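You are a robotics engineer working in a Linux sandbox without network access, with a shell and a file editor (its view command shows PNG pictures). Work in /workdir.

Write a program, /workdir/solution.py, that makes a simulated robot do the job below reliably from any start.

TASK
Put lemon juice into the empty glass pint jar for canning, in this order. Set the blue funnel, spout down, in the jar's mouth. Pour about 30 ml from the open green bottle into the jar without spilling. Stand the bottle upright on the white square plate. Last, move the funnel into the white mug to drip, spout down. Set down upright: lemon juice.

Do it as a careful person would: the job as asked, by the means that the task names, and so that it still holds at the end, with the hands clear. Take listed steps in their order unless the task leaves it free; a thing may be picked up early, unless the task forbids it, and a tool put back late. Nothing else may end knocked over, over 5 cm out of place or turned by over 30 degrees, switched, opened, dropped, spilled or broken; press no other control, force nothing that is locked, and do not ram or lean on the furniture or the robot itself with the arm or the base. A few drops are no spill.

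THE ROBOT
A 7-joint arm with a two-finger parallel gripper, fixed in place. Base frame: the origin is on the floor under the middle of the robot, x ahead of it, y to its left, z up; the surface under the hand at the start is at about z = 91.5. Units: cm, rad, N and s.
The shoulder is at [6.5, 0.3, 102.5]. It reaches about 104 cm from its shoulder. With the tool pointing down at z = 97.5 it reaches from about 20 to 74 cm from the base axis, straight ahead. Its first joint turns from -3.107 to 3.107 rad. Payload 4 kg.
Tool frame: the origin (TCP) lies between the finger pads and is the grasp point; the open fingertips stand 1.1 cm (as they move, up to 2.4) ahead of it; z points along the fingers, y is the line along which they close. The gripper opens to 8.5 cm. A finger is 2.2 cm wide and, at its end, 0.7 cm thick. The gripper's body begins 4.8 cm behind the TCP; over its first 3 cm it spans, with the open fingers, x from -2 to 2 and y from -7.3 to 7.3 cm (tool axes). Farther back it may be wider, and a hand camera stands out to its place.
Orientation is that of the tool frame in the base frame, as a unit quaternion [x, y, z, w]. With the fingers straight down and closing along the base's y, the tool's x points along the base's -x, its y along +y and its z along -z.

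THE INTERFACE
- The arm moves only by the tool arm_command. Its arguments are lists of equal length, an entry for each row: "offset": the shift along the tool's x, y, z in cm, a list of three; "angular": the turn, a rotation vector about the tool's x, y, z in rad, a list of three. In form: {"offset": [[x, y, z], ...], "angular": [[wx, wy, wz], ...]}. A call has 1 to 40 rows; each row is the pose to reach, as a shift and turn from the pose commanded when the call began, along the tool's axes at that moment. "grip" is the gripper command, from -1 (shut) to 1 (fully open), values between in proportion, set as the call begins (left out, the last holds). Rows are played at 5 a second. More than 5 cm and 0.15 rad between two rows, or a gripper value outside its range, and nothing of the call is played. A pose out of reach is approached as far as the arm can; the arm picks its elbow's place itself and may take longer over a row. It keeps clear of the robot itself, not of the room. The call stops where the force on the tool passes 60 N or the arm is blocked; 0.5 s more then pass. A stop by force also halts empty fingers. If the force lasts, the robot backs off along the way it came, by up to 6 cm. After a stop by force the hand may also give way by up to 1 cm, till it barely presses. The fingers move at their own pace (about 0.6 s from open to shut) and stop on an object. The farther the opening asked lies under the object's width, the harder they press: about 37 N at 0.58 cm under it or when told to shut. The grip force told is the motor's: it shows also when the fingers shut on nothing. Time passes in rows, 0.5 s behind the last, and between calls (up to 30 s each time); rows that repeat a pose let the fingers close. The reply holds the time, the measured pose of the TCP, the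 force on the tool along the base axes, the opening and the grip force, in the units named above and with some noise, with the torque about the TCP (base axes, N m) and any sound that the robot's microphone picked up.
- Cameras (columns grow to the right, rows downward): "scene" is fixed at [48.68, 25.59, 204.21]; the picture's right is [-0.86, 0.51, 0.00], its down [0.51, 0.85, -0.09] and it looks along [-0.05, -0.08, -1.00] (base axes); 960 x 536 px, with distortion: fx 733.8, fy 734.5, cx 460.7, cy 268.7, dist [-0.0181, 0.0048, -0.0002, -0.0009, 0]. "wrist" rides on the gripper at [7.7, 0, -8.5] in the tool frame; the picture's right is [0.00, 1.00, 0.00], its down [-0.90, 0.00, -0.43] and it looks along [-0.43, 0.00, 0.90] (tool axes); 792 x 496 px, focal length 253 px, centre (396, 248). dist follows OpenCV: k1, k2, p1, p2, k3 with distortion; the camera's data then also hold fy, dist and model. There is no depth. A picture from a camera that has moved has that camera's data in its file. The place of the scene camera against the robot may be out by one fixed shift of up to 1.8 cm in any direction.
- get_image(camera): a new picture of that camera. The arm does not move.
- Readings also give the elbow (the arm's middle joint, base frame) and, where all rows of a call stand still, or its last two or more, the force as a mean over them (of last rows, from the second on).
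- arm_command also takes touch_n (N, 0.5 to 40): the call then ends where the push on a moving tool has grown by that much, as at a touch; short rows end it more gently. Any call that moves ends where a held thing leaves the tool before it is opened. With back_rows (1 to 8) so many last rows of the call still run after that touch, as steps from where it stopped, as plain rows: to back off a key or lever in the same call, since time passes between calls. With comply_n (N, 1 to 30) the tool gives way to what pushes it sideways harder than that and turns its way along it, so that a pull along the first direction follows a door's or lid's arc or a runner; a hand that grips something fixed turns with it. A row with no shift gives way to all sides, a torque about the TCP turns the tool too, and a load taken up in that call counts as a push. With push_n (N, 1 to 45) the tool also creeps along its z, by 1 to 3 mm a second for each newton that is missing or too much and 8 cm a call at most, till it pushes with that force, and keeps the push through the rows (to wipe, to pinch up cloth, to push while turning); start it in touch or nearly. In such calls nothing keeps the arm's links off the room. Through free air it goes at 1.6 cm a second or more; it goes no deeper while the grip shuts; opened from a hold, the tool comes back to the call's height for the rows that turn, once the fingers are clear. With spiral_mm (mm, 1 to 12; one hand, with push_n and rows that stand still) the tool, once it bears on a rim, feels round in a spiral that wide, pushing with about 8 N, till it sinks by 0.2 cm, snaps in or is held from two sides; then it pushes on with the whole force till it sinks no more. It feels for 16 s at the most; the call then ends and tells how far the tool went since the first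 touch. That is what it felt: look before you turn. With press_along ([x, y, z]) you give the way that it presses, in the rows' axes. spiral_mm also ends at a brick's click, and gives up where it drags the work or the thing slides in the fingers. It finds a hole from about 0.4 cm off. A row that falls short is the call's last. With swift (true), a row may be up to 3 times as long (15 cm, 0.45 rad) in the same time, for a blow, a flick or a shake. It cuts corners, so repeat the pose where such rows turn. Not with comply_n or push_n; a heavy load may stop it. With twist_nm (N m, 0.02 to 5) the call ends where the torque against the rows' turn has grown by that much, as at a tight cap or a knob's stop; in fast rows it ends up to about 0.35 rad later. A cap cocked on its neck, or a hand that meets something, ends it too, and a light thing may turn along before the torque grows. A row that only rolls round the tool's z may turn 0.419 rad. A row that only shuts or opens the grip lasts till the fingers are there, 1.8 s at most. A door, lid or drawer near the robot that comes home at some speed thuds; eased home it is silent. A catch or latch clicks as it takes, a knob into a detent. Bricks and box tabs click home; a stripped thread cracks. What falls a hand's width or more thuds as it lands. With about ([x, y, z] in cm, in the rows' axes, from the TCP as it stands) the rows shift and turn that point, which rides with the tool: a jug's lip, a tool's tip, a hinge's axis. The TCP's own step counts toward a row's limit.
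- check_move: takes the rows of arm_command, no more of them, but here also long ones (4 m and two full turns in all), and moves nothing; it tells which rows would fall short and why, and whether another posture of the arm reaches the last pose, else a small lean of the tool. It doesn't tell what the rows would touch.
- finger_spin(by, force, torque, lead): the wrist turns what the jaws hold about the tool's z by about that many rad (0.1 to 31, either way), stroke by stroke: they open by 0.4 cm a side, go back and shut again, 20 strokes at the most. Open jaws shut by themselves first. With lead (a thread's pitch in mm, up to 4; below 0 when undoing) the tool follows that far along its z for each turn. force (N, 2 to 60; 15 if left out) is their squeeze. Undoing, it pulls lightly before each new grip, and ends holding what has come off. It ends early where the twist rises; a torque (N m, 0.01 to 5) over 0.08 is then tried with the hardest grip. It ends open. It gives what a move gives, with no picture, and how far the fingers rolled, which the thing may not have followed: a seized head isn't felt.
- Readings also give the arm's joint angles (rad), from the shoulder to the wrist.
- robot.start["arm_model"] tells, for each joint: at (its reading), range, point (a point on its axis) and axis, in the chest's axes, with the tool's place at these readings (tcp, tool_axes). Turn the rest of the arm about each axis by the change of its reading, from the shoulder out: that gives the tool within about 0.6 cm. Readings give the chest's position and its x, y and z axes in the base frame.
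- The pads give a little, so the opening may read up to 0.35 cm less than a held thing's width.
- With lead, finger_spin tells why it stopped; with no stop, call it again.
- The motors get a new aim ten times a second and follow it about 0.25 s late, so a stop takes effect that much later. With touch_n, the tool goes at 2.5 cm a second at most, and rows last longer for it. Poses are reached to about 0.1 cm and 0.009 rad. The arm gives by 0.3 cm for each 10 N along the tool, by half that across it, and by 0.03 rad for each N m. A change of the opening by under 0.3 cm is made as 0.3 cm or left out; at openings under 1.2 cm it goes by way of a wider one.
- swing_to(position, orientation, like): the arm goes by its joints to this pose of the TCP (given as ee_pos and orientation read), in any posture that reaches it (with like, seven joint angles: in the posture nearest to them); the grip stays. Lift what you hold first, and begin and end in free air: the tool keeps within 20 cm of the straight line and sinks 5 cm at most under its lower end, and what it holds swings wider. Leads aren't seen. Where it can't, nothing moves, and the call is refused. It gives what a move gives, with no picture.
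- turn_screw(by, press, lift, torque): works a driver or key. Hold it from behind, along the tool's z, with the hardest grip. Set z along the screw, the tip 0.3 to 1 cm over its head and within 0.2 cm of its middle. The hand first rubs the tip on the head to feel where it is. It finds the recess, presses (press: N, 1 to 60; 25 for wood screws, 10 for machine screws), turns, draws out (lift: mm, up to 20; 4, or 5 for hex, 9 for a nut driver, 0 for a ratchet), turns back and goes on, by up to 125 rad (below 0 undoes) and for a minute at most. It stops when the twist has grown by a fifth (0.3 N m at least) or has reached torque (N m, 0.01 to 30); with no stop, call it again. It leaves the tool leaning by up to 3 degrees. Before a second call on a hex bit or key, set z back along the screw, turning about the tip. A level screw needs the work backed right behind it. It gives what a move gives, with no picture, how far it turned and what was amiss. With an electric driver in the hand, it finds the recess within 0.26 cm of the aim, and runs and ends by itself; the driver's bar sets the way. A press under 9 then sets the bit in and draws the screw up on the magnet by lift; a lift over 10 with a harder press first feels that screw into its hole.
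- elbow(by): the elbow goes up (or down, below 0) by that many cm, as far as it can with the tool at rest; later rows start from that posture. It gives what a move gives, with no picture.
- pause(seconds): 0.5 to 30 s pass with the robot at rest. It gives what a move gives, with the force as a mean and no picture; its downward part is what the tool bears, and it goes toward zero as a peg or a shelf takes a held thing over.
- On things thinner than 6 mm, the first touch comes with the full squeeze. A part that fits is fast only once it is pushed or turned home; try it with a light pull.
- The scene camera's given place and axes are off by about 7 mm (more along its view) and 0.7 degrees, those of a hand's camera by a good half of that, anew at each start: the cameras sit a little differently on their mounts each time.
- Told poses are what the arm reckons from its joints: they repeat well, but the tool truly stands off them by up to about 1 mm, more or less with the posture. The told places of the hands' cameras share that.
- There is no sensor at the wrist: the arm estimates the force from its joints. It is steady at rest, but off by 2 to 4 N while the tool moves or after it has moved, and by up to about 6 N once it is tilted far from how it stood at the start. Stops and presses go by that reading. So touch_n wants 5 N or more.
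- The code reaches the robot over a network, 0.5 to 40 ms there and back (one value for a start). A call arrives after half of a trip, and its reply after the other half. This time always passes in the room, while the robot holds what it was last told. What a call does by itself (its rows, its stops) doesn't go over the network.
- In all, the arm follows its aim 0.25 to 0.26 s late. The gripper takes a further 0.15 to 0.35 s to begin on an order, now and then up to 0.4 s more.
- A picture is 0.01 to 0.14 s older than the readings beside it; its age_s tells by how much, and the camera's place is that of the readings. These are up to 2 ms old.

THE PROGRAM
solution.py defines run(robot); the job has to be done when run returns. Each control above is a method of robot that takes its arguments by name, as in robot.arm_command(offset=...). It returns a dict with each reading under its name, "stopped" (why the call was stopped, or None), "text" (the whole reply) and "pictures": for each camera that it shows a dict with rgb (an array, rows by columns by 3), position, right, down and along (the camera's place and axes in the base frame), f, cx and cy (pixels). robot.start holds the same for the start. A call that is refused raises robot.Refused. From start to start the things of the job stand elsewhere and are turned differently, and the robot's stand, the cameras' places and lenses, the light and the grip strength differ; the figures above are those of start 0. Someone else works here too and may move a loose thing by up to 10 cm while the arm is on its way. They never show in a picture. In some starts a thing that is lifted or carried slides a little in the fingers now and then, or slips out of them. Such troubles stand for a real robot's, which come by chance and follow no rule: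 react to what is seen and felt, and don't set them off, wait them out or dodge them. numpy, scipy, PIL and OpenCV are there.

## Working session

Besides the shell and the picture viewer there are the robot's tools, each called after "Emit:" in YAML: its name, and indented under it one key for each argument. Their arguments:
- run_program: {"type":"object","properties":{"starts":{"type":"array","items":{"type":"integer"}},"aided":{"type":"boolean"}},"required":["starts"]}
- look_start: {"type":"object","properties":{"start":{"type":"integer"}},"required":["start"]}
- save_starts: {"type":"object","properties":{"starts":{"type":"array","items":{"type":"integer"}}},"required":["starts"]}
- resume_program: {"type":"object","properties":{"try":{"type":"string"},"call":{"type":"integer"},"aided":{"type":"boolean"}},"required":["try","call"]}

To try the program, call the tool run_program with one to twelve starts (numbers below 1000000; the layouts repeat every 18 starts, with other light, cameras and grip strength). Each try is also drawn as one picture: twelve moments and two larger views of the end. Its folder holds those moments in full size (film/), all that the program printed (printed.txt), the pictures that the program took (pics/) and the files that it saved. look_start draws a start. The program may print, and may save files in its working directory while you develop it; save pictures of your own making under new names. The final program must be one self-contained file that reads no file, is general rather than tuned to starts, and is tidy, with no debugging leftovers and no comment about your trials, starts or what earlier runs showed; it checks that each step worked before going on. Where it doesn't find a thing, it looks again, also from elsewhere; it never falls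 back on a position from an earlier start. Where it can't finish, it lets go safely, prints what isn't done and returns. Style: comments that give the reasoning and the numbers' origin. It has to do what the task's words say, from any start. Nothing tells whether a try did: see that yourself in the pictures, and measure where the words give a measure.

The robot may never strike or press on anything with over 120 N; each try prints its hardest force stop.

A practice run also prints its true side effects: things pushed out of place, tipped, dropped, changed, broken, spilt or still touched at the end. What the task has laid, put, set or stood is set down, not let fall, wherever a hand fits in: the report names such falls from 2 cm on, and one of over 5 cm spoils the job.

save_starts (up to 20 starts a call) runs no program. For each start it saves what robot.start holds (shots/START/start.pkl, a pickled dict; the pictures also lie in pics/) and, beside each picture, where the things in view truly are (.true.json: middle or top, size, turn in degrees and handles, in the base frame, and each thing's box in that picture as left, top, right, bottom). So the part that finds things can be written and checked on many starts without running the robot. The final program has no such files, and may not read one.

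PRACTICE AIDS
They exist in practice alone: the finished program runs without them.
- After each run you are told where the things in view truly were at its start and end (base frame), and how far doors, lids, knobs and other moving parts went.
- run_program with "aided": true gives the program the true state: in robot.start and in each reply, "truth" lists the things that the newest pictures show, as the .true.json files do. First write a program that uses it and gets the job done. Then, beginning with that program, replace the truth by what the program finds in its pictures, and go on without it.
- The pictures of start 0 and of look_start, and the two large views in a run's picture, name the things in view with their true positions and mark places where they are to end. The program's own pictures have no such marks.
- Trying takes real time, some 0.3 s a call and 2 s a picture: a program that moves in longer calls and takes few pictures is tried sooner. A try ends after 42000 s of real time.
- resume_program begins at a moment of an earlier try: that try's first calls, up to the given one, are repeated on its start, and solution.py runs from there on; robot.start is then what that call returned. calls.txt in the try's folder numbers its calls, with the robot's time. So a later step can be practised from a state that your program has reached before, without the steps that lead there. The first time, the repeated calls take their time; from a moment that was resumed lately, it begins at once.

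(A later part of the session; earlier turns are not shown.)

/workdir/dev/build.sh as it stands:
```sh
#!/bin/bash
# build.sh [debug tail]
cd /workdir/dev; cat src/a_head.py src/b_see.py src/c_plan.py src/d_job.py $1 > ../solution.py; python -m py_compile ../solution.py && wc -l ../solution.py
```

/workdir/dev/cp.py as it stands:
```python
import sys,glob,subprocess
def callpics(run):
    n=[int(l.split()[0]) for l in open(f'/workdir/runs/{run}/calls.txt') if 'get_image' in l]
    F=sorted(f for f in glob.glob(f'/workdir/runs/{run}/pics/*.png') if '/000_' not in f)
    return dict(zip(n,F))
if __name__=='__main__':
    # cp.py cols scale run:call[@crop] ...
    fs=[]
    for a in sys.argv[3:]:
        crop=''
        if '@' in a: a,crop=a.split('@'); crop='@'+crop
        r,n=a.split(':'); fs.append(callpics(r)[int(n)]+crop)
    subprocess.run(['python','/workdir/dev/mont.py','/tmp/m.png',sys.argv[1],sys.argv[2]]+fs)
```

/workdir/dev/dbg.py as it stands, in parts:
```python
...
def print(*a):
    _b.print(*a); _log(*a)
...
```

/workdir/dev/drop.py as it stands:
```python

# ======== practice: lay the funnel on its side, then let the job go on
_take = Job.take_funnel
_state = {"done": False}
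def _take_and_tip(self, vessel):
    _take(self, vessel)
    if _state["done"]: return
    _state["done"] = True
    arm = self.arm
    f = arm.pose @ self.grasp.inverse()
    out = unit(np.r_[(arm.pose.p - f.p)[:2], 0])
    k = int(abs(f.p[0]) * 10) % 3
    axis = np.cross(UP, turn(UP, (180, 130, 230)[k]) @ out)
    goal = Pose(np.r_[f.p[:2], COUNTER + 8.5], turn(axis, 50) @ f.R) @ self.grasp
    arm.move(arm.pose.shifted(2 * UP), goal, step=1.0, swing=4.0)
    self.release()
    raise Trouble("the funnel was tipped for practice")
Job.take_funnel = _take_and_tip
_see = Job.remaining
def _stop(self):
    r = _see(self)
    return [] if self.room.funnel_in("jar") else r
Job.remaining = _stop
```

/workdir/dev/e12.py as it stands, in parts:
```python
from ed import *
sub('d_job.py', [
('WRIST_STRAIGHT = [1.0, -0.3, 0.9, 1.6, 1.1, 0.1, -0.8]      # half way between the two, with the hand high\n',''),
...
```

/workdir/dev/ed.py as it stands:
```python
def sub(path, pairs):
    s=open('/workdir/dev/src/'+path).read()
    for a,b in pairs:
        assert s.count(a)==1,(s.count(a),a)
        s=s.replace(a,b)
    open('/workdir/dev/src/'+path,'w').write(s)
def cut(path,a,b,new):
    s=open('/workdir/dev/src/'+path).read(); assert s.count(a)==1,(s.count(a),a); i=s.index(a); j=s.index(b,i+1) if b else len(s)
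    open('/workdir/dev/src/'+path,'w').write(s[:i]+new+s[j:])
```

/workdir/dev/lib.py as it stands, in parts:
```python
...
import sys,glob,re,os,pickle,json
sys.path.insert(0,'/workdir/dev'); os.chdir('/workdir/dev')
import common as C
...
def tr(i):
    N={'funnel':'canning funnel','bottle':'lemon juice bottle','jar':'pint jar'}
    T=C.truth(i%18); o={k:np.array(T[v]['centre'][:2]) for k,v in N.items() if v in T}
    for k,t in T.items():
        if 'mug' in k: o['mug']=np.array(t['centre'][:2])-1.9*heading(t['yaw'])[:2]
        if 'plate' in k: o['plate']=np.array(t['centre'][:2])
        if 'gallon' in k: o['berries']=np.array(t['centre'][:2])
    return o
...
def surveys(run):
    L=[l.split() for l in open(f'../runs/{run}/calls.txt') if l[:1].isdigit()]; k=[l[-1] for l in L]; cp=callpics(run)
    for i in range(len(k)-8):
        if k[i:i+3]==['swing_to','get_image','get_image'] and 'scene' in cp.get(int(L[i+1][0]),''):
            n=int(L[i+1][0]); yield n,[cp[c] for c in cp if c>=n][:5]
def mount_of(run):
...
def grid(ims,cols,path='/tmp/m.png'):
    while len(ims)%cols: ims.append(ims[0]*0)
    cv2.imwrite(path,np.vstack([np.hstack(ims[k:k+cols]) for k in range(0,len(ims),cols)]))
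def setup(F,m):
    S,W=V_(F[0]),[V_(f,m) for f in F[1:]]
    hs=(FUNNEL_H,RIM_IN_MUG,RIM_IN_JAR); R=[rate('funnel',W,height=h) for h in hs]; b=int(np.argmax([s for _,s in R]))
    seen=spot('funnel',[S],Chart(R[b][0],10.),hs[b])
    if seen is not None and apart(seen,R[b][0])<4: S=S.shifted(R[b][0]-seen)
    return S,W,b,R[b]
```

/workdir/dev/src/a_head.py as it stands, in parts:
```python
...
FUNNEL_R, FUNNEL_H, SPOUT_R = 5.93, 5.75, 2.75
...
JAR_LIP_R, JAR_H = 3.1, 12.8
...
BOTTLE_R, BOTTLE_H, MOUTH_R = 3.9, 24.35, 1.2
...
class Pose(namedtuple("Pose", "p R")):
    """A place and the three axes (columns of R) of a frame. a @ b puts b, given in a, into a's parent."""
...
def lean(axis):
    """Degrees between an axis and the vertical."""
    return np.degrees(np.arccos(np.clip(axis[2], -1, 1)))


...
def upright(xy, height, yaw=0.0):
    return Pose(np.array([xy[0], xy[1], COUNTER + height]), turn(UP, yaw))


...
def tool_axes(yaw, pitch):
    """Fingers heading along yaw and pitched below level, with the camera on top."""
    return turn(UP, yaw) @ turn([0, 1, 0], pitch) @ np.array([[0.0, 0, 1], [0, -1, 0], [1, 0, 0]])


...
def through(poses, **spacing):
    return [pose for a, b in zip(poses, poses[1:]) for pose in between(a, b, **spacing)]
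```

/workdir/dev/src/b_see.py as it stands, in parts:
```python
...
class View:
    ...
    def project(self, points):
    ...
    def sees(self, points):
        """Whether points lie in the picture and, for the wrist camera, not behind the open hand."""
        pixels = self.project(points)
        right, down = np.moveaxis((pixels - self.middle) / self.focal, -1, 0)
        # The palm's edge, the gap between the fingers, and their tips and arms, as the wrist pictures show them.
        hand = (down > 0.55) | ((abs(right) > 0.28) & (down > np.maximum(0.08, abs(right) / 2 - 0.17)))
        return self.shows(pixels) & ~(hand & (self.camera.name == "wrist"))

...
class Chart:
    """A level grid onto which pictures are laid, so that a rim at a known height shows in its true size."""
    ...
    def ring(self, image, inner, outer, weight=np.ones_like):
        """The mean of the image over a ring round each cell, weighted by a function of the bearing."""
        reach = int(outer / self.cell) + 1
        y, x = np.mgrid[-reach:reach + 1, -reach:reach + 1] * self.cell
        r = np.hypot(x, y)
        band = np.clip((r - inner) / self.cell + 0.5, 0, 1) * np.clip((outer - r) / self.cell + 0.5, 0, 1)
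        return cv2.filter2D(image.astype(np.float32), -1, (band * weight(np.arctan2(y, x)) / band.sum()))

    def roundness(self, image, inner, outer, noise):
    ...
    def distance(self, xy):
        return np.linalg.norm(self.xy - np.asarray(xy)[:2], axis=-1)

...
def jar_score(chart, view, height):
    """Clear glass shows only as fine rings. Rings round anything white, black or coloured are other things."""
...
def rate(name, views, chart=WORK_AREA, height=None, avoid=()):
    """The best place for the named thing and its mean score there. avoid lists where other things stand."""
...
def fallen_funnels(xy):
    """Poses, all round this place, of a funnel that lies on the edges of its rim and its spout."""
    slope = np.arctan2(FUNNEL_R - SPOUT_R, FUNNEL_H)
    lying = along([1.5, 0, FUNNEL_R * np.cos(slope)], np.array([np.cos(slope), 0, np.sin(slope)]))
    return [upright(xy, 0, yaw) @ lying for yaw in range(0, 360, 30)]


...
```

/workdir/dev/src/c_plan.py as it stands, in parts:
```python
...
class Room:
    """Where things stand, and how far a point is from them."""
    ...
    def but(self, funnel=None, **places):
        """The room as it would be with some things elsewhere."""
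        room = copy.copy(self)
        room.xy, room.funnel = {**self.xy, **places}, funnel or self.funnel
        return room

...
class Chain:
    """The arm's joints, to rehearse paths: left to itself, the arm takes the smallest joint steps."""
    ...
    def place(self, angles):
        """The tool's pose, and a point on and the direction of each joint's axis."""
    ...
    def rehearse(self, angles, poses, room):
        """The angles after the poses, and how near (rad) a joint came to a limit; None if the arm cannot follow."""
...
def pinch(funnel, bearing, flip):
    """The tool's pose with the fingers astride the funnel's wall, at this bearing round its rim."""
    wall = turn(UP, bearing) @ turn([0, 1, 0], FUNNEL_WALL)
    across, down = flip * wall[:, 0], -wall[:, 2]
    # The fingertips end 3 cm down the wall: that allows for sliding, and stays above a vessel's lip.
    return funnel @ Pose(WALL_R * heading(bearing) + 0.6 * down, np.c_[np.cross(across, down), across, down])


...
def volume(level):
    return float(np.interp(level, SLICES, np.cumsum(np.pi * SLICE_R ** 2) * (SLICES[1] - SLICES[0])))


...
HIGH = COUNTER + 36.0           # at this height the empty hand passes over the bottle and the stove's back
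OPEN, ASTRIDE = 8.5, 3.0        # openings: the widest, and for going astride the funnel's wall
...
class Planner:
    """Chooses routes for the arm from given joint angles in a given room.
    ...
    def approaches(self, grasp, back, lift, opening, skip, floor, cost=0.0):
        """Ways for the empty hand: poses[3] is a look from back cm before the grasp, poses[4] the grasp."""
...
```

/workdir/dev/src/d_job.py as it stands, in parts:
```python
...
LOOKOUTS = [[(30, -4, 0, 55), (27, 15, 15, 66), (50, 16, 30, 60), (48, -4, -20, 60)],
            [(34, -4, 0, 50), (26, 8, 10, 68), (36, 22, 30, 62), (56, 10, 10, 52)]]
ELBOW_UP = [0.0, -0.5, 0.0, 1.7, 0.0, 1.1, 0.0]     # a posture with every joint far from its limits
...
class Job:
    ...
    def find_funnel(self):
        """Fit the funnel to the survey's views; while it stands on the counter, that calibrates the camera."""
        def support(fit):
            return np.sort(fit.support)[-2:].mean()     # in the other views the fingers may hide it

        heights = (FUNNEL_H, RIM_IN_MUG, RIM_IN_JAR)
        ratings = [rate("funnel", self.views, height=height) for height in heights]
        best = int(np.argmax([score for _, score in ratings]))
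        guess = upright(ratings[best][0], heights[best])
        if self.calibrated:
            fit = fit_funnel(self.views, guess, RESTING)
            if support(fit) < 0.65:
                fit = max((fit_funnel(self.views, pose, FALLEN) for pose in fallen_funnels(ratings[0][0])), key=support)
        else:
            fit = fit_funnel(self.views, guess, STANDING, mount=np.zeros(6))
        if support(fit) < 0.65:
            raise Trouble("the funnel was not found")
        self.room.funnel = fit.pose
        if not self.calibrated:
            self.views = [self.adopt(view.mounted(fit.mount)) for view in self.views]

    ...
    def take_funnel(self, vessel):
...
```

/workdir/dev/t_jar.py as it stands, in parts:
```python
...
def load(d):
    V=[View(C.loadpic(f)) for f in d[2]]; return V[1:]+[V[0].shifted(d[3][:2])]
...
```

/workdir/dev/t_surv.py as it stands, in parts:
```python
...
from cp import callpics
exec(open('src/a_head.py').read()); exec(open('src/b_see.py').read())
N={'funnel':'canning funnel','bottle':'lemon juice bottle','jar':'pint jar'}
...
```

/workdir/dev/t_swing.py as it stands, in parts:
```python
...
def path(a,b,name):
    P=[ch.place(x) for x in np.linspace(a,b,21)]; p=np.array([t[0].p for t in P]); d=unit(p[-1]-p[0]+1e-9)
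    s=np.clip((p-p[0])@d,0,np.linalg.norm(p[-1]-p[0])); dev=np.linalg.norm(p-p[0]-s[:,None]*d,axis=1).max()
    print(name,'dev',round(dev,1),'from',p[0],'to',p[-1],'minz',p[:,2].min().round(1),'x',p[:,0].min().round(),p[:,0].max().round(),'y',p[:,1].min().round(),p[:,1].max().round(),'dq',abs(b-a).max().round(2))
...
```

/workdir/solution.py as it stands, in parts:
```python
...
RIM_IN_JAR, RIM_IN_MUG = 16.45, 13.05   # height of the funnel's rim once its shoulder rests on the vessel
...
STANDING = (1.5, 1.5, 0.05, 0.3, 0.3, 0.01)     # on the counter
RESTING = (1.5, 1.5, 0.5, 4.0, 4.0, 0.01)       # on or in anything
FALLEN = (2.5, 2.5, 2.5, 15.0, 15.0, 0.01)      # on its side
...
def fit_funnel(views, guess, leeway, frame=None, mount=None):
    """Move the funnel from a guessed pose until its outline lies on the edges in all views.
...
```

View /tmp/m.png

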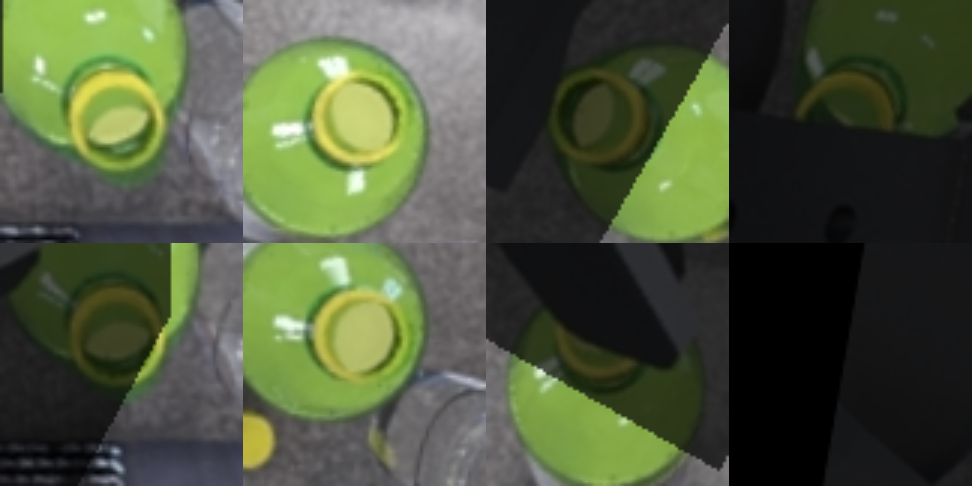

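```bash
cd /workdir/dev; cat > /tmp/e.py <<'EOF'
import sys; sys.path.insert(0,'/workdir/dev')
from ed import *
sub('b_see.py',[('''        return cv2.filter2D(image.astype(np.float32), -1, (band * weight(np.arctan2(y, x)) / band.sum()))
''','''        kernel = band * weight(np.arctan2(y, x)) / band.sum()
        return cv2.filter2D(image.astype(np.float32), -1, kernel, borderType=cv2.BORDER_CONSTANT)
''')])
sub('d_job.py',[('[(34, -4, 0, 50), (26, 8, 10, 68)','[(29, 1, 5, 53), (26, 8, 10, 68)')])
EOF
python /tmp/e.py
cat > t9.py <<'EOF'
exec(open('/workdir/dev/lib.py').read())
import collections,time
np.set_printoptions(precision=2,suppress=True,linewidth=220)
def setup_room(i):
    st=C.load(i); T=tr(i); room=Room(); room.xy={k:T[k] for k in ('jar','mug','bottle','plate')}; room.xy['berries']=T['plate']+[18.8,-5.1]; room.stove=T['plate'][1]+37.7
    ch=Chain(st); ang=np.array([0.04,-0.49,0.14,1.5,0,1.5,0.11])
    poses=[Pose(np.array([x, y, HIGH + 4.0]), tool_axes(yaw, pitch)) for x, y, yaw, pitch in LOOKOUTS[1]]
    room.funnel=upright(T['funnel'],FUNNEL_H)
    ang=ch.rehearse(ang,through([ch.place(ang)[0]]+poses),room)[0]
    return ch,room,ang,T
if __name__=='__main__':
  for i in (8,5,1,3):
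    ch,room,ang,T=setup_room(i); out=[]
    for f in fallen_funnels(T['funnel']):
        P=Planner(ch,room.but(f),ang)
        pinches=[g for g in (pinch(f,b,fl) for b in range(0,360,15) for fl in (1,-1)) if lean(-g.R[:,2])<48]
        routes=[r for g in pinches for r in P.approaches(g,7.,4.5,ASTRIDE,('funnel',),-2.)]
        ok=[r for r in routes if r.gap>.3]; re_=[r for r in ok if ch.rehearse(ang,through(r.poses),P.room)]
        r=P.take_funnel('jar'); out.append(f"{len(routes)}/{len(ok)}/{len(re_)}/{'-' if r is None else round(r.gap,1)}")
    print(i,out)
EOF
time python t9.py
```

```text
8 ['22/18/0/-', '28/20/0/-', '28/20/3/1.7', '22/18/8/1.7', '22/18/9/1.7', '26/20/20/2.2', '28/20/20/1.7', '28/20/20/2.2', '26/20/10/1.7', '26/20/8/1.7', '28/20/4/1.7', '28/20/0/-']
5 ['28/20/0/-', '28/20/0/-', '26/18/4/0.5', '22/18/8/1.7', '26/20/12/1.7', '24/20/20/1.4', '14/10/10/0.5', '20/12/12/0.9', '26/20/9/0.5', '26/20/7/0.5', '28/20/4/0.5', '28/20/0/-']
1 ['22/18/0/-', '22/18/0/-', '22/18/4/1.0', '22/18/9/1.7', '20/18/11/1.7', '26/20/20/1.7', '22/18/18/2.2', '24/18/18/2.2', '26/20/9/2.2', '28/20/7/1.7', '28/20/4/1.7', '28/20/0/-']
3 ['28/20/0/-', '22/18/0/-', '18/14/0/-', '22/18/5/1.4', '12/12/5/1.7', '14/14/14/2.0', '20/18/18/1.7', '24/20/20/2.2', '22/16/12/1.7', '24/18/6/2.2', '26/20/4/1.7', '28/20/0/-']
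real	1m2.052s
user	1m2.133s
sys	0m0.064s
```

```bash
cd /workdir/dev; cat > t10.py <<'EOF'
__name__='x'
exec(open('/workdir/dev/t9.py').read())
ch,room,ang,T=setup_room(8); print(ch.limits.T,ang)
f=fallen_funnels(T['funnel'])[0]; P=Planner(ch,room.but(f),ang)
pinches=[g for g in (pinch(f,b,fl) for b in range(0,360,15) for fl in (1,-1)) if lean(-g.R[:,2])<48]
for g in pinches:
  for r in P.approaches(g,7.,4.5,ASTRIDE,('funnel',),-2.)[:1]:
    a=ang.copy(); mx=[]
    for pose in through(r.poses):
        for _ in range(2):
            tool,points,axes=ch.place(a)
            miss=np.r_[(pose.p-tool.p)/100,Rotation.from_matrix(pose.R@tool.R.T).as_rotvec()]
            a=a+np.linalg.pinv(np.r_[np.cross(axes,tool.p-points).T/100,axes.T])@miss
        mx.append(a)
    mx=np.array(mx); print(g.R[:,2],round(r.gap,1),abs(mx).max(0),mx[-1][5],abs(np.diff(mx,axis=0)).max().round(2))
EOF
python t10.py
```

```text
[[-3.05 -2.2  -3.05  0.03 -3.05 -2.04 -3.05]
 [ 3.05  2.2   3.05  2.53  3.05  2.04  3.05]] [-0.03  0.07 -0.27  1.13  0.06  1.28 -0.05]
[-0.52 -0.26 -0.81] 1.0 [0.34 0.99 0.29 1.13 0.57 2.52 2.09] 2.0726341645982087 0.25
[-0.49 -0.14 -0.86] 1.7 [0.25 0.9  0.28 1.13 0.45 2.44 1.82] 2.022067152706691 0.2
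[-0.49 -0.14 -0.86] 1.4 [0.14 0.91 0.29 1.13 0.33 2.45 1.35] 2.040213839393891 0.2
[-0.49 -0.   -0.87] 2.2 [0.16 0.88 0.27 1.13 0.33 2.43 1.55] 2.01098106144061 0.2
[-0.49 -0.   -0.87] 2.2 [0.23 0.89 0.3  1.13 0.21 2.43 1.56] 2.020569753969051 0.2
[-0.49  0.14 -0.86] 1.7 [0.16 0.94 0.27 1.13 0.22 2.49 1.32] 2.038221831391545 0.24
[-0.49  0.14 -0.86] 1.7 [0.32 0.94 0.3  1.13 0.3  2.49 1.78] 2.0384110160970286 0.24
[-0.52  0.26 -0.81] 1.0 [0.26 1.07 0.27 1.13 0.16 2.66 1.15] 2.100032538684982 0.23
[-0.52  0.26 -0.81] 1.0 [0.4  1.61 0.3  1.14 0.42 3.07 1.95] 3.069385837967759 0.23
[-0.56  0.37 -0.74] -0.0 [0.45 1.1  0.98 4.26 0.85 2.68 0.88] 2.380495817485584 3.83
[-0.56  0.37 -0.74] -0.0 [0.47 1.63 0.46 1.18 1.   3.42 2.36] 2.9892205457051433 1.09
```

```bash
cd /workdir/dev; cat t1.py; time python t1.py 020 2>&1 | tail -50
```

```text
exec(open('/workdir/dev/lib.py').read())
for r in runs(sys.argv[1]):
    m=mount_of(r); l=list(surveys(r))
    for n,F in (l[:2] if r=='018_start24' else [l[0],l[-1]]):
        S,W,b,(f,fs)=setup(F,m); V=W+[S]; s=f'{r:12s}{n:4d} f{b} {fs:.2f} '; P={}
        for k in ('bottle','plate','berries','mug','jar'):
            if (k,b) in (('jar',2),('mug',1)): s+=' '*15; P[k]=f; continue
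            av=[f,P['bottle'],P['mug']] if k=='jar' else []
            xy,sc=rate(k,V,avoid=av); P[k]=xy
            s+=f"{k[:3]} {sc:.2f}/{rate(k,V,avoid=av+[xy]+([xy+6*heading(a)[:2] for a in range(0,360,45)] if k in('plate','berries') else []))[1]:.2f} "
        s+=f"col {rate('collar',W,Chart(P['bottle'],4.,.1))[1]:.2f} jar err {apart(P['jar'],tr(int(r.split('start')[1]))['jar']):.2f}"
        print(s,flush=True)
020_start18    4 f0 0.94 bot 0.78/0.18 pla 0.78/0.29 ber 0.69/0.19 mug 0.59/0.15 jar 0.21/0.05 col 0.44 jar err 0.14
020_start18  150 f1 0.90 bot 0.82/0.16 pla 0.54/0.36 ber 0.66/0.12                jar 0.27/0.04 col 0.36 jar err 0.07
020_start19    4 f0 0.89 bot 0.78/0.17 pla 0.78/0.29 ber 0.67/0.26 mug 0.62/0.10 jar 0.18/0.05 col 0.42 jar err 0.14
020_start19  125 f1 0.78 bot 0.77/0.14 pla 0.60/0.36 ber 0.61/0.10                jar 0.25/0.03 col 0.25 jar err 0.18
020_start21    4 f0 0.92 bot 0.78/0.13 pla 0.73/0.24 ber 0.63/0.18 mug 0.46/0.12 jar 0.14/0.03 col 0.47 jar err 0.10
020_start21  125 f1 0.86 bot 0.81/0.14 pla 0.49/0.34 ber 0.57/0.10                jar 0.23/0.04 col 0.32 jar err 0.22
020_start28    4 f0 0.90 bot 0.76/0.16 pla 0.84/0.29 ber 0.61/0.20 mug 0.61/0.16 jar 0.16/0.03 col 0.45 jar err 0.40
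020_start28  218 f1 0.82 bot 0.86/0.14 pla 0.62/0.35 ber 0.55/0.09                jar 0.27/0.03 col 0.27 jar err 0.56
020_start32    4 f0 0.89 bot 0.76/0.19 pla 0.81/0.36 ber 0.66/0.18 mug 0.56/0.11 jar 0.17/0.05 col 0.38 jar err 0.10
020_start32  125 f1 0.96 bot 0.81/0.14 pla 0.71/0.34 ber 0.62/0.09                jar 0.25/0.05 col 0.27 jar err 0.11
020_start34    4 f0 0.95 bot 0.76/0.18 pla 0.81/0.27 ber 0.63/0.19 mug 0.35/0.14 jar 0.07/0.03 col 0.48 jar err 0.34
020_start34  144 f1 0.81 bot 0.78/0.12 pla 0.50/0.36 ber 0.55/0.09                jar 0.26/0.04 col 0.36 jar err 0.26
020_start35    4 f0 0.93 bot 0.73/0.17 pla 0.77/0.38 ber 0.62/0.18 mug 0.63/0.14 jar 0.24/0.04 col 0.43 jar err 0.49
020_start35  140 f1 0.80 bot 0.73/0.12 pla 0.60/0.32 ber 0.56/0.09                jar 0.25/0.03 col 0.29 jar err 0.28
020_start42    4 f0 0.91 bot 0.72/0.12 pla 0.82/0.25 ber 0.61/0.22 mug 0.67/0.10 jar 0.16/0.03 col 0.48 jar err 0.51
020_start42  133 f1 0.74 bot 0.80/0.16 pla 0.63/0.37 ber 0.57/0.10                jar 0.24/0.04 col 0.28 jar err 0.47
021_start37    4 f0 0.89 bot 0.77/0.17 pla 0.76/0.32 ber 0.66/0.31 mug 0.55/0.11 jar 0.15/0.04 col 0.45 jar err 0.27
021_start37   62 f2 0.81 bot 0.77/0.15 pla 0.72/0.30 ber 0.65/0.31 mug 0.54/0.13                col 0.42 jar err 0.02
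021_start39    4 f0 0.88 bot 0.76/0.12 pla 0.69/0.25 ber 0.57/0.13 mug 0.46/0.14 jar 0.14/0.04 col 0.46 jar err 0.77
021_start39  174 f1 0.58 bot 0.72/0.16 pla 0.71/0.27 ber 0.56/0.14                jar 0.07/0.04 col 0.40 jar err 16.17
021_start41    4 f0 0.89 bot 0.76/0.10 pla 0.85/0.23 ber 0.66/0.28 mug 0.66/0.14 jar 0.19/0.06 col 0.33 jar err 0.07
021_start41  222 f0 0.27 bot 0.62/0.09 pla 0.79/0.22 ber 0.63/0.20 mug 0.42/0.10 jar 0.12/0.05 col 0.16 jar err 0.13
021_start44    4 f0 0.91 bot 0.80/0.17 pla 0.86/0.43 ber 0.63/0.24 mug 0.67/0.13 jar 0.13/0.06 col 0.46 jar err 0.40
021_start44  222 f0 0.32 bot 0.82/0.16 pla 0.80/0.40 ber 0.63/0.27 mug 0.70/0.15 jar 0.14/0.08 col 0.47 jar err 0.14
real	1m33.389s
user	1m34.514s
sys	0m1.911s
```

```bash
cd /workdir/dev; cat > t11.py <<'EOF'
exec(open('/workdir/dev/lib.py').read())
np.set_printoptions(precision=2,suppress=True,linewidth=220)
ims=[]
for r in ['020_start34','011_start16','012_start16']:
    try: m=mount_of(r); l=list(surveys(r))
    except Exception as e: print(r,e); continue
    T=tr(16)
    for n,F in l[:3]:
        S,W,b,(f,fs)=setup(F,m); V=W+[S]
        if b==2: continue
        av=[f,T['bottle'],T['mug']]; ch=Chart(T['jar'],7.0)
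        xy,sc=rate('jar',V,avoid=av)
        per=[jar_score(ch,v,JAR_H)[ch.distance(T['jar'])<.5].max()*v.sees(upright(T['jar'],JAR_H).p) for v in V]
        print(r,n,xy,round(sc,3),round(rate('jar',V,avoid=av+[xy])[1],3),np.array(per))
        if r=='020_start34':
          for w in V:
            c2=Chart(T['jar'],7.0,.05); px=w.project(c2.points(JAR_H)).astype(np.float32)
            ims.append(cv2.remap(np.ascontiguousarray(w.picture['rgb'][...,::-1]),px,None,cv2.INTER_LINEAR))
grid(ims,5)
EOF
python t11.py; grep -A14 "#173" ../runs/021_start39/log.txt | cut -c1-100
```

```text
020_start34 4 [62.46 30.06] 0.073 0.035 [-0.01 -0.06  0.23  0.04  0.3 ]
020_start34 19 [62.28 30.3 ] 0.173 0.038 [ 0.14 -0.    0.17  0.13  0.29]
011_start16 [Errno 2] No such file or directory: '/workdir/runs/011_start16/log.txt'
012_start16 [Errno 2] No such file or directory: '/workdir/runs/012_start16/log.txt'
#173 t300 swing [0.044, -0.478, 0.147, 1.536, -0.007, 1.384, 0.112]
   support [0.88 1.   0.79 0.51]
#181 t306 survey real596 f[ 40.02   6.53 108.04] l0.5 bottle[51.13 23.34] plate[75.56 -1.52] berries
Done: 0 ml poured.
```

View /tmp/m.png

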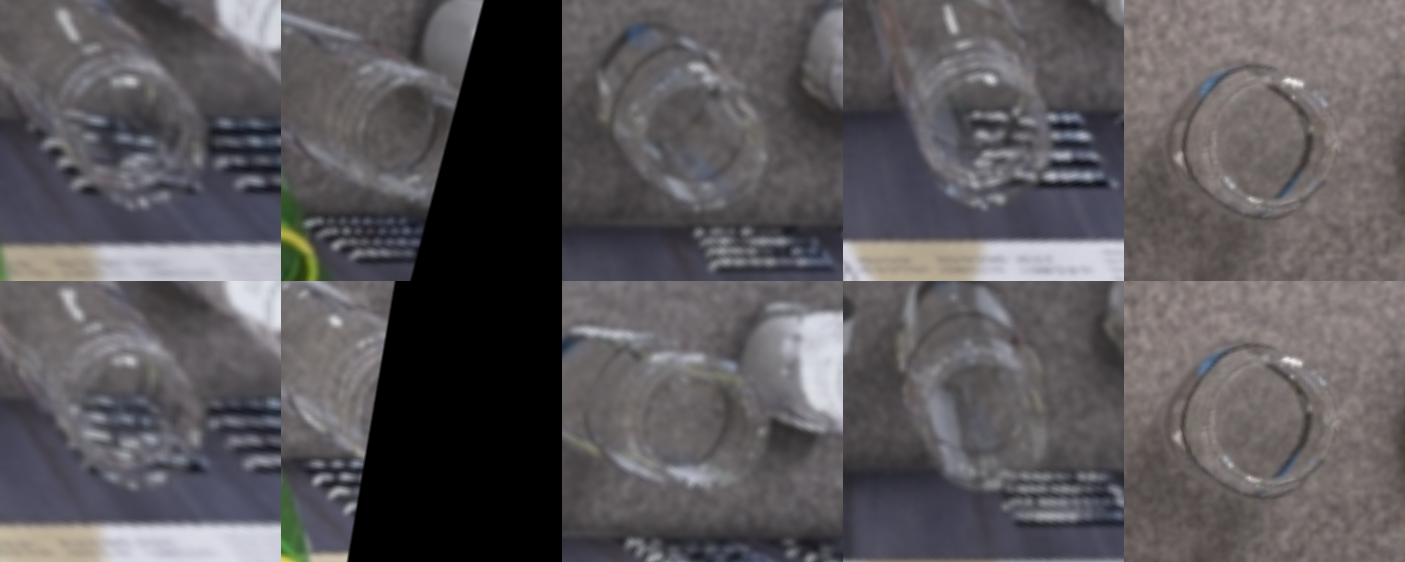

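```bash
cd /workdir/dev; cat > /tmp/e.py <<'EOF'
import sys; sys.path.insert(0,'/workdir/dev')
from ed import *
cut('d_job.py','        heights = (FUNNEL_H, RIM_IN_MUG, RIM_IN_JAR)','        if support(fit) < 0.65:\n            raise','''        heights = (FUNNEL_H, RIM_IN_MUG, RIM_IN_JAR)
        places, scores = zip(*(rate("funnel", self.views, height=height) for height in heights))
        guesses = [upright(xy, height) for xy, height in zip(places, heights)]
        if self.calibrated:
            fit = fit_funnel(self.views, guesses[np.argmax(scores)], RESTING)
            if support(fit) < 0.75:
                fit = max([fit_funnel(self.views, guess, RESTING) for guess in guesses]
                          + [fit_funnel(self.views, guess, FALLEN) for guess in fallen_funnels(places[0])], key=support)
        else:
            fit = fit_funnel(self.views, guesses[0], STANDING, mount=np.zeros(6))
''')
EOF
python /tmp/e.py; ./build.sh; awk 'length>120{print FILENAME": "FNR": "length}' ../solution.py; python -m pyflakes ../solution.py 2>&1 | head; python - <<'EOF'
import re,ast,collections
s=open('/workdir/solution.py').read(); t=ast.parse(s)
names=set()
for n in ast.walk(t):
    if isinstance(n,(ast.FunctionDef,ast.ClassDef)): names.add(n.name)
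    if isinstance(n,ast.Name) and isinstance(n.ctx,ast.Store): names.add(n.id)
    if isinstance(n,ast.Attribute) and isinstance(n.ctx,ast.Store): names.add(n.attr)
for n in sorted(names):
    if len(re.findall(r'\b'+n+r'\b',s))<2: print('unused',n)
print([l for l in s.split('\n') if re.search(r'start \d|trial|debug|earlier run|practice|truth|open\(',l)])
EOF
sed -n '/def find_funnel/,/def watch/p' ../solution.py; grep -n "measured\|fitted" ../solution.py
```

```text
1378 ../solution.py
python3.13: No module named pyflakes
unused __matmul__
[]
    def find_funnel(self):
        """Fit the funnel to the survey's views; while it stands on the counter, that calibrates the camera."""
        def support(fit):
            return np.sort(fit.support)[-2:].mean()     # in the other views the fingers may hide it

        heights = (FUNNEL_H, RIM_IN_MUG, RIM_IN_JAR)
        places, scores = zip(*(rate("funnel", self.views, height=height) for height in heights))
        guesses = [upright(xy, height) for xy, height in zip(places, heights)]
        if self.calibrated:
            fit = fit_funnel(self.views, guesses[np.argmax(scores)], RESTING)
            if support(fit) < 0.75:
                fit = max([fit_funnel(self.views, guess, RESTING) for guess in guesses]
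                          + [fit_funnel(self.views, guess, FALLEN) for guess in fallen_funnels(places[0])], key=support)
        else:
            fit = fit_funnel(self.views, guesses[0], STANDING, mount=np.zeros(6))
        if support(fit) < 0.65:
            raise Trouble("the funnel was not found")
        self.room.funnel = fit.pose
        if not self.calibrated:
            self.views = [self.adopt(view.mounted(fit.mount)) for view in self.views]

    def watch(self):
20:# Sizes of the things, measured in calibrated wrist pictures. Heights count from each thing's foot.
420:    mount is fitted too, within the accuracy that it is told to have.
561:    """Points on the hand in the tool frame: the told sizes, and the rest measured in scene pictures."""
690:TOP_UP_EXCESS = 2.0             # measured: a short dip gives about this much more than outflow reckons
691:SURPLUS = 18.0                  # measured: the bottle pours as if it held about this much more than its level says
716:    The rate, 21 ml/s at 1 cm of head and about in proportion to it, is fitted to measured pours.
861:            # The bottle is measured in the fingers before the rest of the way, so a gap there counts double.
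918:        Rows count from the measured pose, which takes the sag under a load out of the next move.
```

```bash
cd /workdir/dev; cp ../solution.py clean_022.py
```

```text
(no output)
```

Emit:
run_program:
  starts: [100,101,102,103,104,105,106,107,108,109,110,111]

```text
start 100: the program ran to its end; ended at 301 s after 157 calls; force stops 0; side effects: none; picture: runs/022_start100/film.png
truly, at the start (base frame, cm): canning funnel middle [49.1, -4.6, 94.4], turned 172.0 degrees; pint jar middle [49.6, 16.1, 97.9], turned 89.0 degrees; lemon juice bottle middle [50.9, 28.1, 103.7], turned -144.0 degrees; square plate middle [70.3, -1.7, 92.6], turned -86.0 degrees; mug middle [36.4, 13.2, 96.2], turned 68.0 degrees; bottle cap middle [37.0, 25.0, 92.2], turned -90.0 degrees
truly, at the end (base frame, cm): canning funnel middle [35.7, 11.4, 101.6], turned -145.0 degrees; pint jar middle [49.6, 16.1, 97.9], turned 89.0 degrees; lemon juice bottle middle [70.2, -1.7, 104.1], turned 174.0 degrees; square plate middle [70.3, -1.7, 92.6], turned -86.0 degrees; mug middle [36.4, 13.2, 96.2], turned 68.0 degrees; bubble remover middle [56.7, -14.4, 91.8], turned 0.0 degrees
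truly, parts that move: rubber strap turns from 0 (shut) to 120 (open) degrees: 0 at the start, 0 to 0 on the way, 0 at the end
Done: 31 ml poured.

start 101: the program ran to its end; ended at 274 s after 148 calls; force stops 0; side effects: none; picture: runs/022_start101/film.png
truly, at the start (base frame, cm): canning funnel middle [51.5, 2.0, 94.4], turned -90.0 degrees; pint jar middle [46.4, 17.8, 97.9], turned 158.0 degrees; lemon juice bottle middle [64.2, 25.1, 103.7], turned -52.0 degrees; square plate middle [70.3, 3.3, 92.6], turned -86.0 degrees; mug middle [37.0, 4.6, 96.2], turned 107.0 degrees; bubble remover middle [56.7, -9.4, 91.8], turned 0.0 degrees
truly, at the end (base frame, cm): canning funnel middle [37.5, 2.8, 101.6], turned -93.0 degrees; pint jar middle [46.4, 17.8, 97.9], turned 158.0 degrees; lemon juice bottle middle [69.3, 3.2, 104.1], turned -73.0 degrees; square plate middle [70.3, 3.3, 92.6], turned -86.0 degrees; mug middle [37.0, 4.6, 96.2], turned 107.0 degrees; bubble remover middle [56.7, -9.4, 91.8], turned 0.0 degrees
truly, parts that move: rubber strap turns from 0 (shut) to 120 (open) degrees: 0 at the start, 0 to 0 on the way, 0 at the end
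Trying again, as the funnel has been moved.
Done: 29 ml poured.

start 102: the program ran to its end; ended at 275 s after 149 calls; force stops 0; side effects: none; picture: runs/022_start102/film.png
truly, at the start (base frame, cm): canning funnel middle [50.5, -4.0, 94.4], turned -7.0 degrees; pint jar middle [44.1, 18.9, 97.9], turned 94.0 degrees; lemon juice bottle middle [65.8, 26.1, 103.7], turned 73.0 degrees; square plate middle [70.3, -1.7, 92.6], turned -86.0 degrees; mug middle [35.4, -8.9, 96.2], turned -39.0 degrees; bubble remover middle [56.7, -14.4, 91.8], turned 0.0 degrees
truly, at the end (base frame, cm): canning funnel middle [34.0, -8.0, 101.6], turned 25.0 degrees; pint jar middle [44.1, 18.9, 97.9], turned 94.0 degrees; lemon juice bottle middle [70.8, -1.3, 104.1], turned 60.0 degrees; square plate middle [70.3, -1.7, 92.6], turned -86.0 degrees; mug middle [35.4, -8.9, 96.2], turned -39.0 degrees; bubble remover middle [56.7, -14.4, 91.8], turned 0.0 degrees
truly, parts that move: rubber strap turns from 0 (shut) to 120 (open) degrees: 0 at the start, 0 to 0 on the way, 0 at the end
Done: 28 ml poured.

start 103: the program ran to its end; ended at 329 s after 171 calls; force stops 0; side effects: none; picture: runs/022_start103/film.png
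truly, at the start (base frame, cm): canning funnel middle [51.9, 3.5, 94.4], turned 174.0 degrees; pint jar middle [51.3, 30.7, 97.9], turned -71.0 degrees; lemon juice bottle middle [65.1, 32.4, 103.7], turned -46.0 degrees; square plate middle [75.3, 3.3, 92.6], turned -86.0 degrees; mug middle [37.4, 10.2, 96.2], turned -160.0 degrees; first range knob middle [28.0, 50.0, 107.0], turned to 0.0 degrees (shut 0.0, open 270.0); second range knob middle [38.0, 50.0, 107.0], turned to 0.0 degrees (shut 0.0, open 270.0); bottle cap middle [42.0, 30.0, 92.2], turned -90.0 degrees
truly, at the end (base frame, cm): canning funnel middle [39.2, 10.6, 101.6], turned 169.0 degrees; pint jar middle [51.3, 30.7, 97.9], turned -71.0 degrees; lemon juice bottle middle [75.3, 3.5, 104.1], turned -57.0 degrees; square plate middle [75.3, 3.3, 92.6], turned -86.0 degrees; mug middle [37.4, 10.2, 96.2], turned -160.0 degrees; bubble remover middle [61.7, -9.4, 91.8], turned 0.0 degrees
truly, parts that move: first range knob turns from 0 (shut) to 270 (open) degrees: 0 at the start, 0 to 0 on the way, 0 at the end; second range knob turns from 0 (shut) to 270 (open) degrees: 0 at the start, 0 to 0 on the way, 0 at the end; rubber strap turns from 0 (shut) to 120 (open) degrees: 0 at the start, 0 to 0 on the way, 0 at the end
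Trying again, as the bottle has slid too far to be poured from.
Done: 28 ml poured.

start 104: the program ran to its end; ended at 249 s after 132 calls; force stops 0; side effects: none; picture: runs/022_start104/film.png
truly, at the start (base frame, cm): canning funnel middle [51.5, -3.0, 94.4], turned -90.0 degrees; pint jar middle [40.6, 12.2, 97.9], turned 156.0 degrees; lemon juice bottle middle [61.0, 23.8, 103.7], turned 33.0 degrees; square plate middle [70.3, -1.7, 92.6], turned -86.0 degrees; mug middle [36.5, -8.1, 96.2], turned -99.0 degrees; bubble remover middle [56.7, -14.4, 91.8], turned 0.0 degrees
truly, at the end (base frame, cm): canning funnel middle [36.8, -6.3, 101.5], turned -46.0 degrees; pint jar middle [40.6, 12.2, 97.9], turned 156.0 degrees; lemon juice bottle middle [70.2, -1.7, 104.1], turned 10.0 degrees; square plate middle [70.3, -1.7, 92.6], turned -86.0 degrees; mug middle [36.5, -8.1, 96.2], turned -99.0 degrees; bubble remover middle [56.7, -14.4, 91.8], turned 0.0 degrees
truly, parts that move: rubber strap turns from 0 (shut) to 120 (open) degrees: 0 at the start, 0 to 0 on the way, 0 at the end
Done: 28 ml poured.

start 105: the program ran to its end; ended at 256 s after 132 calls; force stops 0; side effects: none; picture: runs/022_start105/film.png
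truly, at the start (base frame, cm): canning funnel middle [48.0, -3.6, 94.4], turned -81.0 degrees; pint jar middle [35.7, 11.1, 97.9], turned -49.0 degrees; lemon juice bottle middle [54.7, 28.9, 103.7], turned 114.0 degrees; square plate middle [70.3, -1.7, 92.6], turned -86.0 degrees; mug middle [32.3, -8.9, 96.2], turned 118.0 degrees; bottle cap middle [37.0, 25.0, 92.2], turned -90.0 degrees
truly, at the end (base frame, cm): canning funnel middle [33.2, -10.6, 101.6], turned -37.0 degrees; pint jar middle [35.7, 11.1, 97.9], turned -49.0 degrees; lemon juice bottle middle [70.5, -1.9, 104.1], turned 89.0 degrees; square plate middle [70.3, -1.7, 92.6], turned -86.0 degrees; mug middle [32.3, -8.9, 96.2], turned 118.0 degrees; bubble remover middle [56.7, -14.4, 91.8], turned 0.0 degrees
truly, parts that move: rubber strap turns from 0 (shut) to 120 (open) degrees: 0 at the start, 0 to 0 on the way, 0 at the end
Done: 29 ml poured.

start 106: the program ran to its end; ended at 291 s after 156 calls; force stops 0; side effects: none; picture: runs/022_start106/film.png
truly, at the start (base frame, cm): canning funnel middle [43.0, 1.9, 94.4], turned 178.0 degrees; pint jar middle [62.7, 30.3, 97.9], turned 35.0 degrees; lemon juice bottle middle [48.7, 31.3, 103.7], turned -77.0 degrees; square plate middle [70.3, 3.3, 92.6], turned -86.0 degrees; mug middle [32.9, 19.9, 96.2], turned -30.0 degrees; bottle cap middle [37.0, 30.0, 92.2], turned -90.0 degrees
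truly, at the end (base frame, cm): canning funnel middle [31.4, 20.7, 101.7], turned -142.0 degrees; pint jar middle [62.7, 30.3, 97.9], turned 35.0 degrees; lemon juice bottle middle [70.4, 3.3, 104.1], turned -76.0 degrees; square plate middle [70.3, 3.3, 92.6], turned -86.0 degrees; mug middle [32.9, 19.9, 96.2], turned -30.0 degrees; bubble remover middle [56.7, -9.4, 91.8], turned 0.0 degrees
truly, parts that move: rubber strap turns from 0 (shut) to 120 (open) degrees: 0 at the start, 0 to 0 on the way, 0 at the end
Done: 30 ml poured.

start 107: the program ran to its end; ended at 250 s after 132 calls; force stops 0; side effects: none; picture: runs/022_start107/film.png
truly, at the start (base frame, cm): canning funnel middle [47.7, 2.9, 94.4], turned 1.0 degrees; pint jar middle [50.5, 27.3, 97.9], turned -163.0 degrees; lemon juice bottle middle [63.5, 21.7, 103.7], turned 63.0 degrees; square plate middle [70.3, -1.7, 92.6], turned -86.0 degrees; mug middle [33.3, -6.2, 96.2], turned 146.0 degrees; bottle cap middle [37.0, 25.0, 92.2], turned -90.0 degrees
truly, at the end (base frame, cm): canning funnel middle [34.9, -7.3, 101.7], turned 77.0 degrees; pint jar middle [50.5, 27.3, 97.9], turned -163.0 degrees; lemon juice bottle middle [70.3, -1.4, 104.1], turned 28.0 degrees; square plate middle [70.3, -1.7, 92.6], turned -86.0 degrees; mug middle [33.3, -6.2, 96.2], turned 146.0 degrees; bubble remover middle [56.7, -14.4, 91.8], turned 0.0 degrees
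truly, parts that move: rubber strap turns from 0 (shut) to 120 (open) degrees: 0 at the start, 0 to 0 on the way, 0 at the end
Done: 28 ml poured.

start 108: the program ran to its end; ended at 300 s after 161 calls; force stops 0; side effects: none; picture: runs/022_start108/film.png
truly, at the start (base frame, cm): canning funnel middle [47.7, 4.5, 94.4], turned 11.0 degrees; pint jar middle [52.8, 18.7, 97.9], turned -180.0 degrees; lemon juice bottle middle [52.5, 29.0, 103.7], turned 20.0 degrees; square plate middle [70.3, 3.3, 92.6], turned -86.0 degrees; mug middle [37.5, 18.9, 96.2], turned -30.0 degrees; bubble remover middle [56.7, -9.4, 91.8], turned 0.0 degrees
truly, at the end (base frame, cm): canning funnel middle [36.0, 19.7, 101.6], turned 25.0 degrees; pint jar middle [52.8, 18.7, 97.9], turned -180.0 degrees; lemon juice bottle middle [70.3, 3.2, 104.1], turned 5.0 degrees; square plate middle [70.3, 3.3, 92.6], turned -86.0 degrees; mug middle [37.5, 18.9, 96.2], turned -29.0 degrees; bubble remover middle [56.7, -9.4, 91.8], turned 0.0 degrees
truly, parts that move: rubber strap turns from 0 (shut) to 120 (open) degrees: 0 at the start, 0 to 0 on the way, 0 at the end
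Done: 34 ml poured.

start 109: the program ran to its end; ended at 242 s after 132 calls; force stops 0; side effects: none; picture: runs/022_start109/film.png
truly, at the start (base frame, cm): canning funnel middle [50.8, -5.8, 94.4], turned 175.0 degrees; pint jar middle [41.9, 8.6, 97.9], turned -168.0 degrees; lemon juice bottle middle [61.2, 12.6, 103.7], turned -116.0 degrees; square plate middle [70.3, -6.7, 92.6], turned -86.0 degrees; mug middle [32.3, -6.4, 96.2], turned -60.0 degrees; bottle cap middle [37.0, 20.0, 92.2], turned -90.0 degrees
truly, at the end (base frame, cm): canning funnel middle [31.4, -4.9, 101.6], turned -164.0 degrees; pint jar middle [41.9, 8.6, 97.9], turned -168.0 degrees; lemon juice bottle middle [70.4, -6.5, 104.1], turned -140.0 degrees; square plate middle [70.3, -6.7, 92.6], turned -86.0 degrees; mug middle [32.3, -6.4, 96.2], turned -60.0 degrees; bubble remover middle [56.7, -19.4, 91.8], turned 0.0 degrees
truly, parts that move: rubber strap turns from 0 (shut) to 120 (open) degrees: 0 at the start, 0 to 0 on the way, 0 at the end
Done: 29 ml poured.

start 110: the program ran to its end; ended at 299 s after 157 calls; force stops 0; side effects: none; picture: runs/022_start110/film.png
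truly, at the start (base frame, cm): canning funnel middle [49.2, -4.2, 94.4], turned 34.0 degrees; pint jar middle [51.4, 14.4, 97.9], turned -128.0 degrees; lemon juice bottle middle [53.4, 27.4, 103.7], turned -121.0 degrees; square plate middle [70.3, -1.7, 92.6], turned -86.0 degrees; mug middle [35.0, -10.8, 96.2], turned 78.0 degrees; bottle cap middle [37.0, 25.0, 92.2], turned -90.0 degrees; bubble remover middle [56.7, -14.4, 91.8], turned 0.0 degrees
truly, at the end (base frame, cm): canning funnel middle [34.6, -12.6, 101.7], turned 34.0 degrees; pint jar middle [51.4, 14.4, 97.9], turned -128.0 degrees; lemon juice bottle middle [70.3, -1.4, 104.1], turned -165.0 degrees; square plate middle [70.3, -1.7, 92.6], turned -86.0 degrees; mug middle [35.0, -10.8, 96.2], turned 78.0 degrees; bubble remover middle [56.7, -14.4, 91.8], turned 0.0 degrees
truly, parts that move: rubber strap turns from 0 (shut) to 120 (open) degrees: 0 at the start, 0 to 0 on the way, 0 at the end
Done: 29 ml poured.

start 111: the program ran to its end; ended at 254 s after 132 calls; force stops 0; side effects: none; picture: runs/022_start111/film.png
truly, at the start (base frame, cm): canning funnel middle [54.6, 5.5, 94.4], turned -84.0 degrees; pint jar middle [39.9, 6.6, 97.9], turned -46.0 degrees; lemon juice bottle middle [51.0, 23.4, 103.7], turned -156.0 degrees; square plate middle [75.3, -1.7, 92.6], turned -86.0 degrees; mug middle [37.1, -11.7, 96.2], turned -151.0 degrees; bottle cap middle [42.0, 25.0, 92.2], turned -90.0 degrees
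truly, at the end (base frame, cm): canning funnel middle [38.8, -10.9, 101.7], turned -86.0 degrees; pint jar middle [39.9, 6.6, 97.9], turned -46.0 degrees; lemon juice bottle middle [75.4, -1.7, 104.1], turned 149.0 degrees; square plate middle [75.3, -1.7, 92.6], turned -86.0 degrees; mug middle [37.1, -11.7, 96.2], turned -151.0 degrees; bubble remover middle [61.7, -14.4, 91.8], turned 0.0 degrees
truly, parts that move: rubber strap turns from 0 (shut) to 120 (open) degrees: 0 at the start, 0 to 0 on the way, 0 at the end
Done: 29 ml poured.
```

```bash
cd /workdir/dev; cat > t12.py <<'EOF'
exec(open('/workdir/dev/lib.py').read())
ims=[]
for s in range(100,112):
    r=f'022_start{s}'; n,F=list(surveys(r))[-1]
    im=cv2.imread(F[0]); im=im[130:536,130:700].copy()
    cv2.putText(im,str(s),(6,22),0,.7,(0,255,255),2); ims.append(cv2.resize(im,None,fx=.8,fy=.8,interpolation=cv2.INTER_AREA))
grid(ims,4)
print(volume(BOTTLE_H), volume(20.7))
EOF
python t12.py
```

```text
911.7933916050973 887.8408107915049
```

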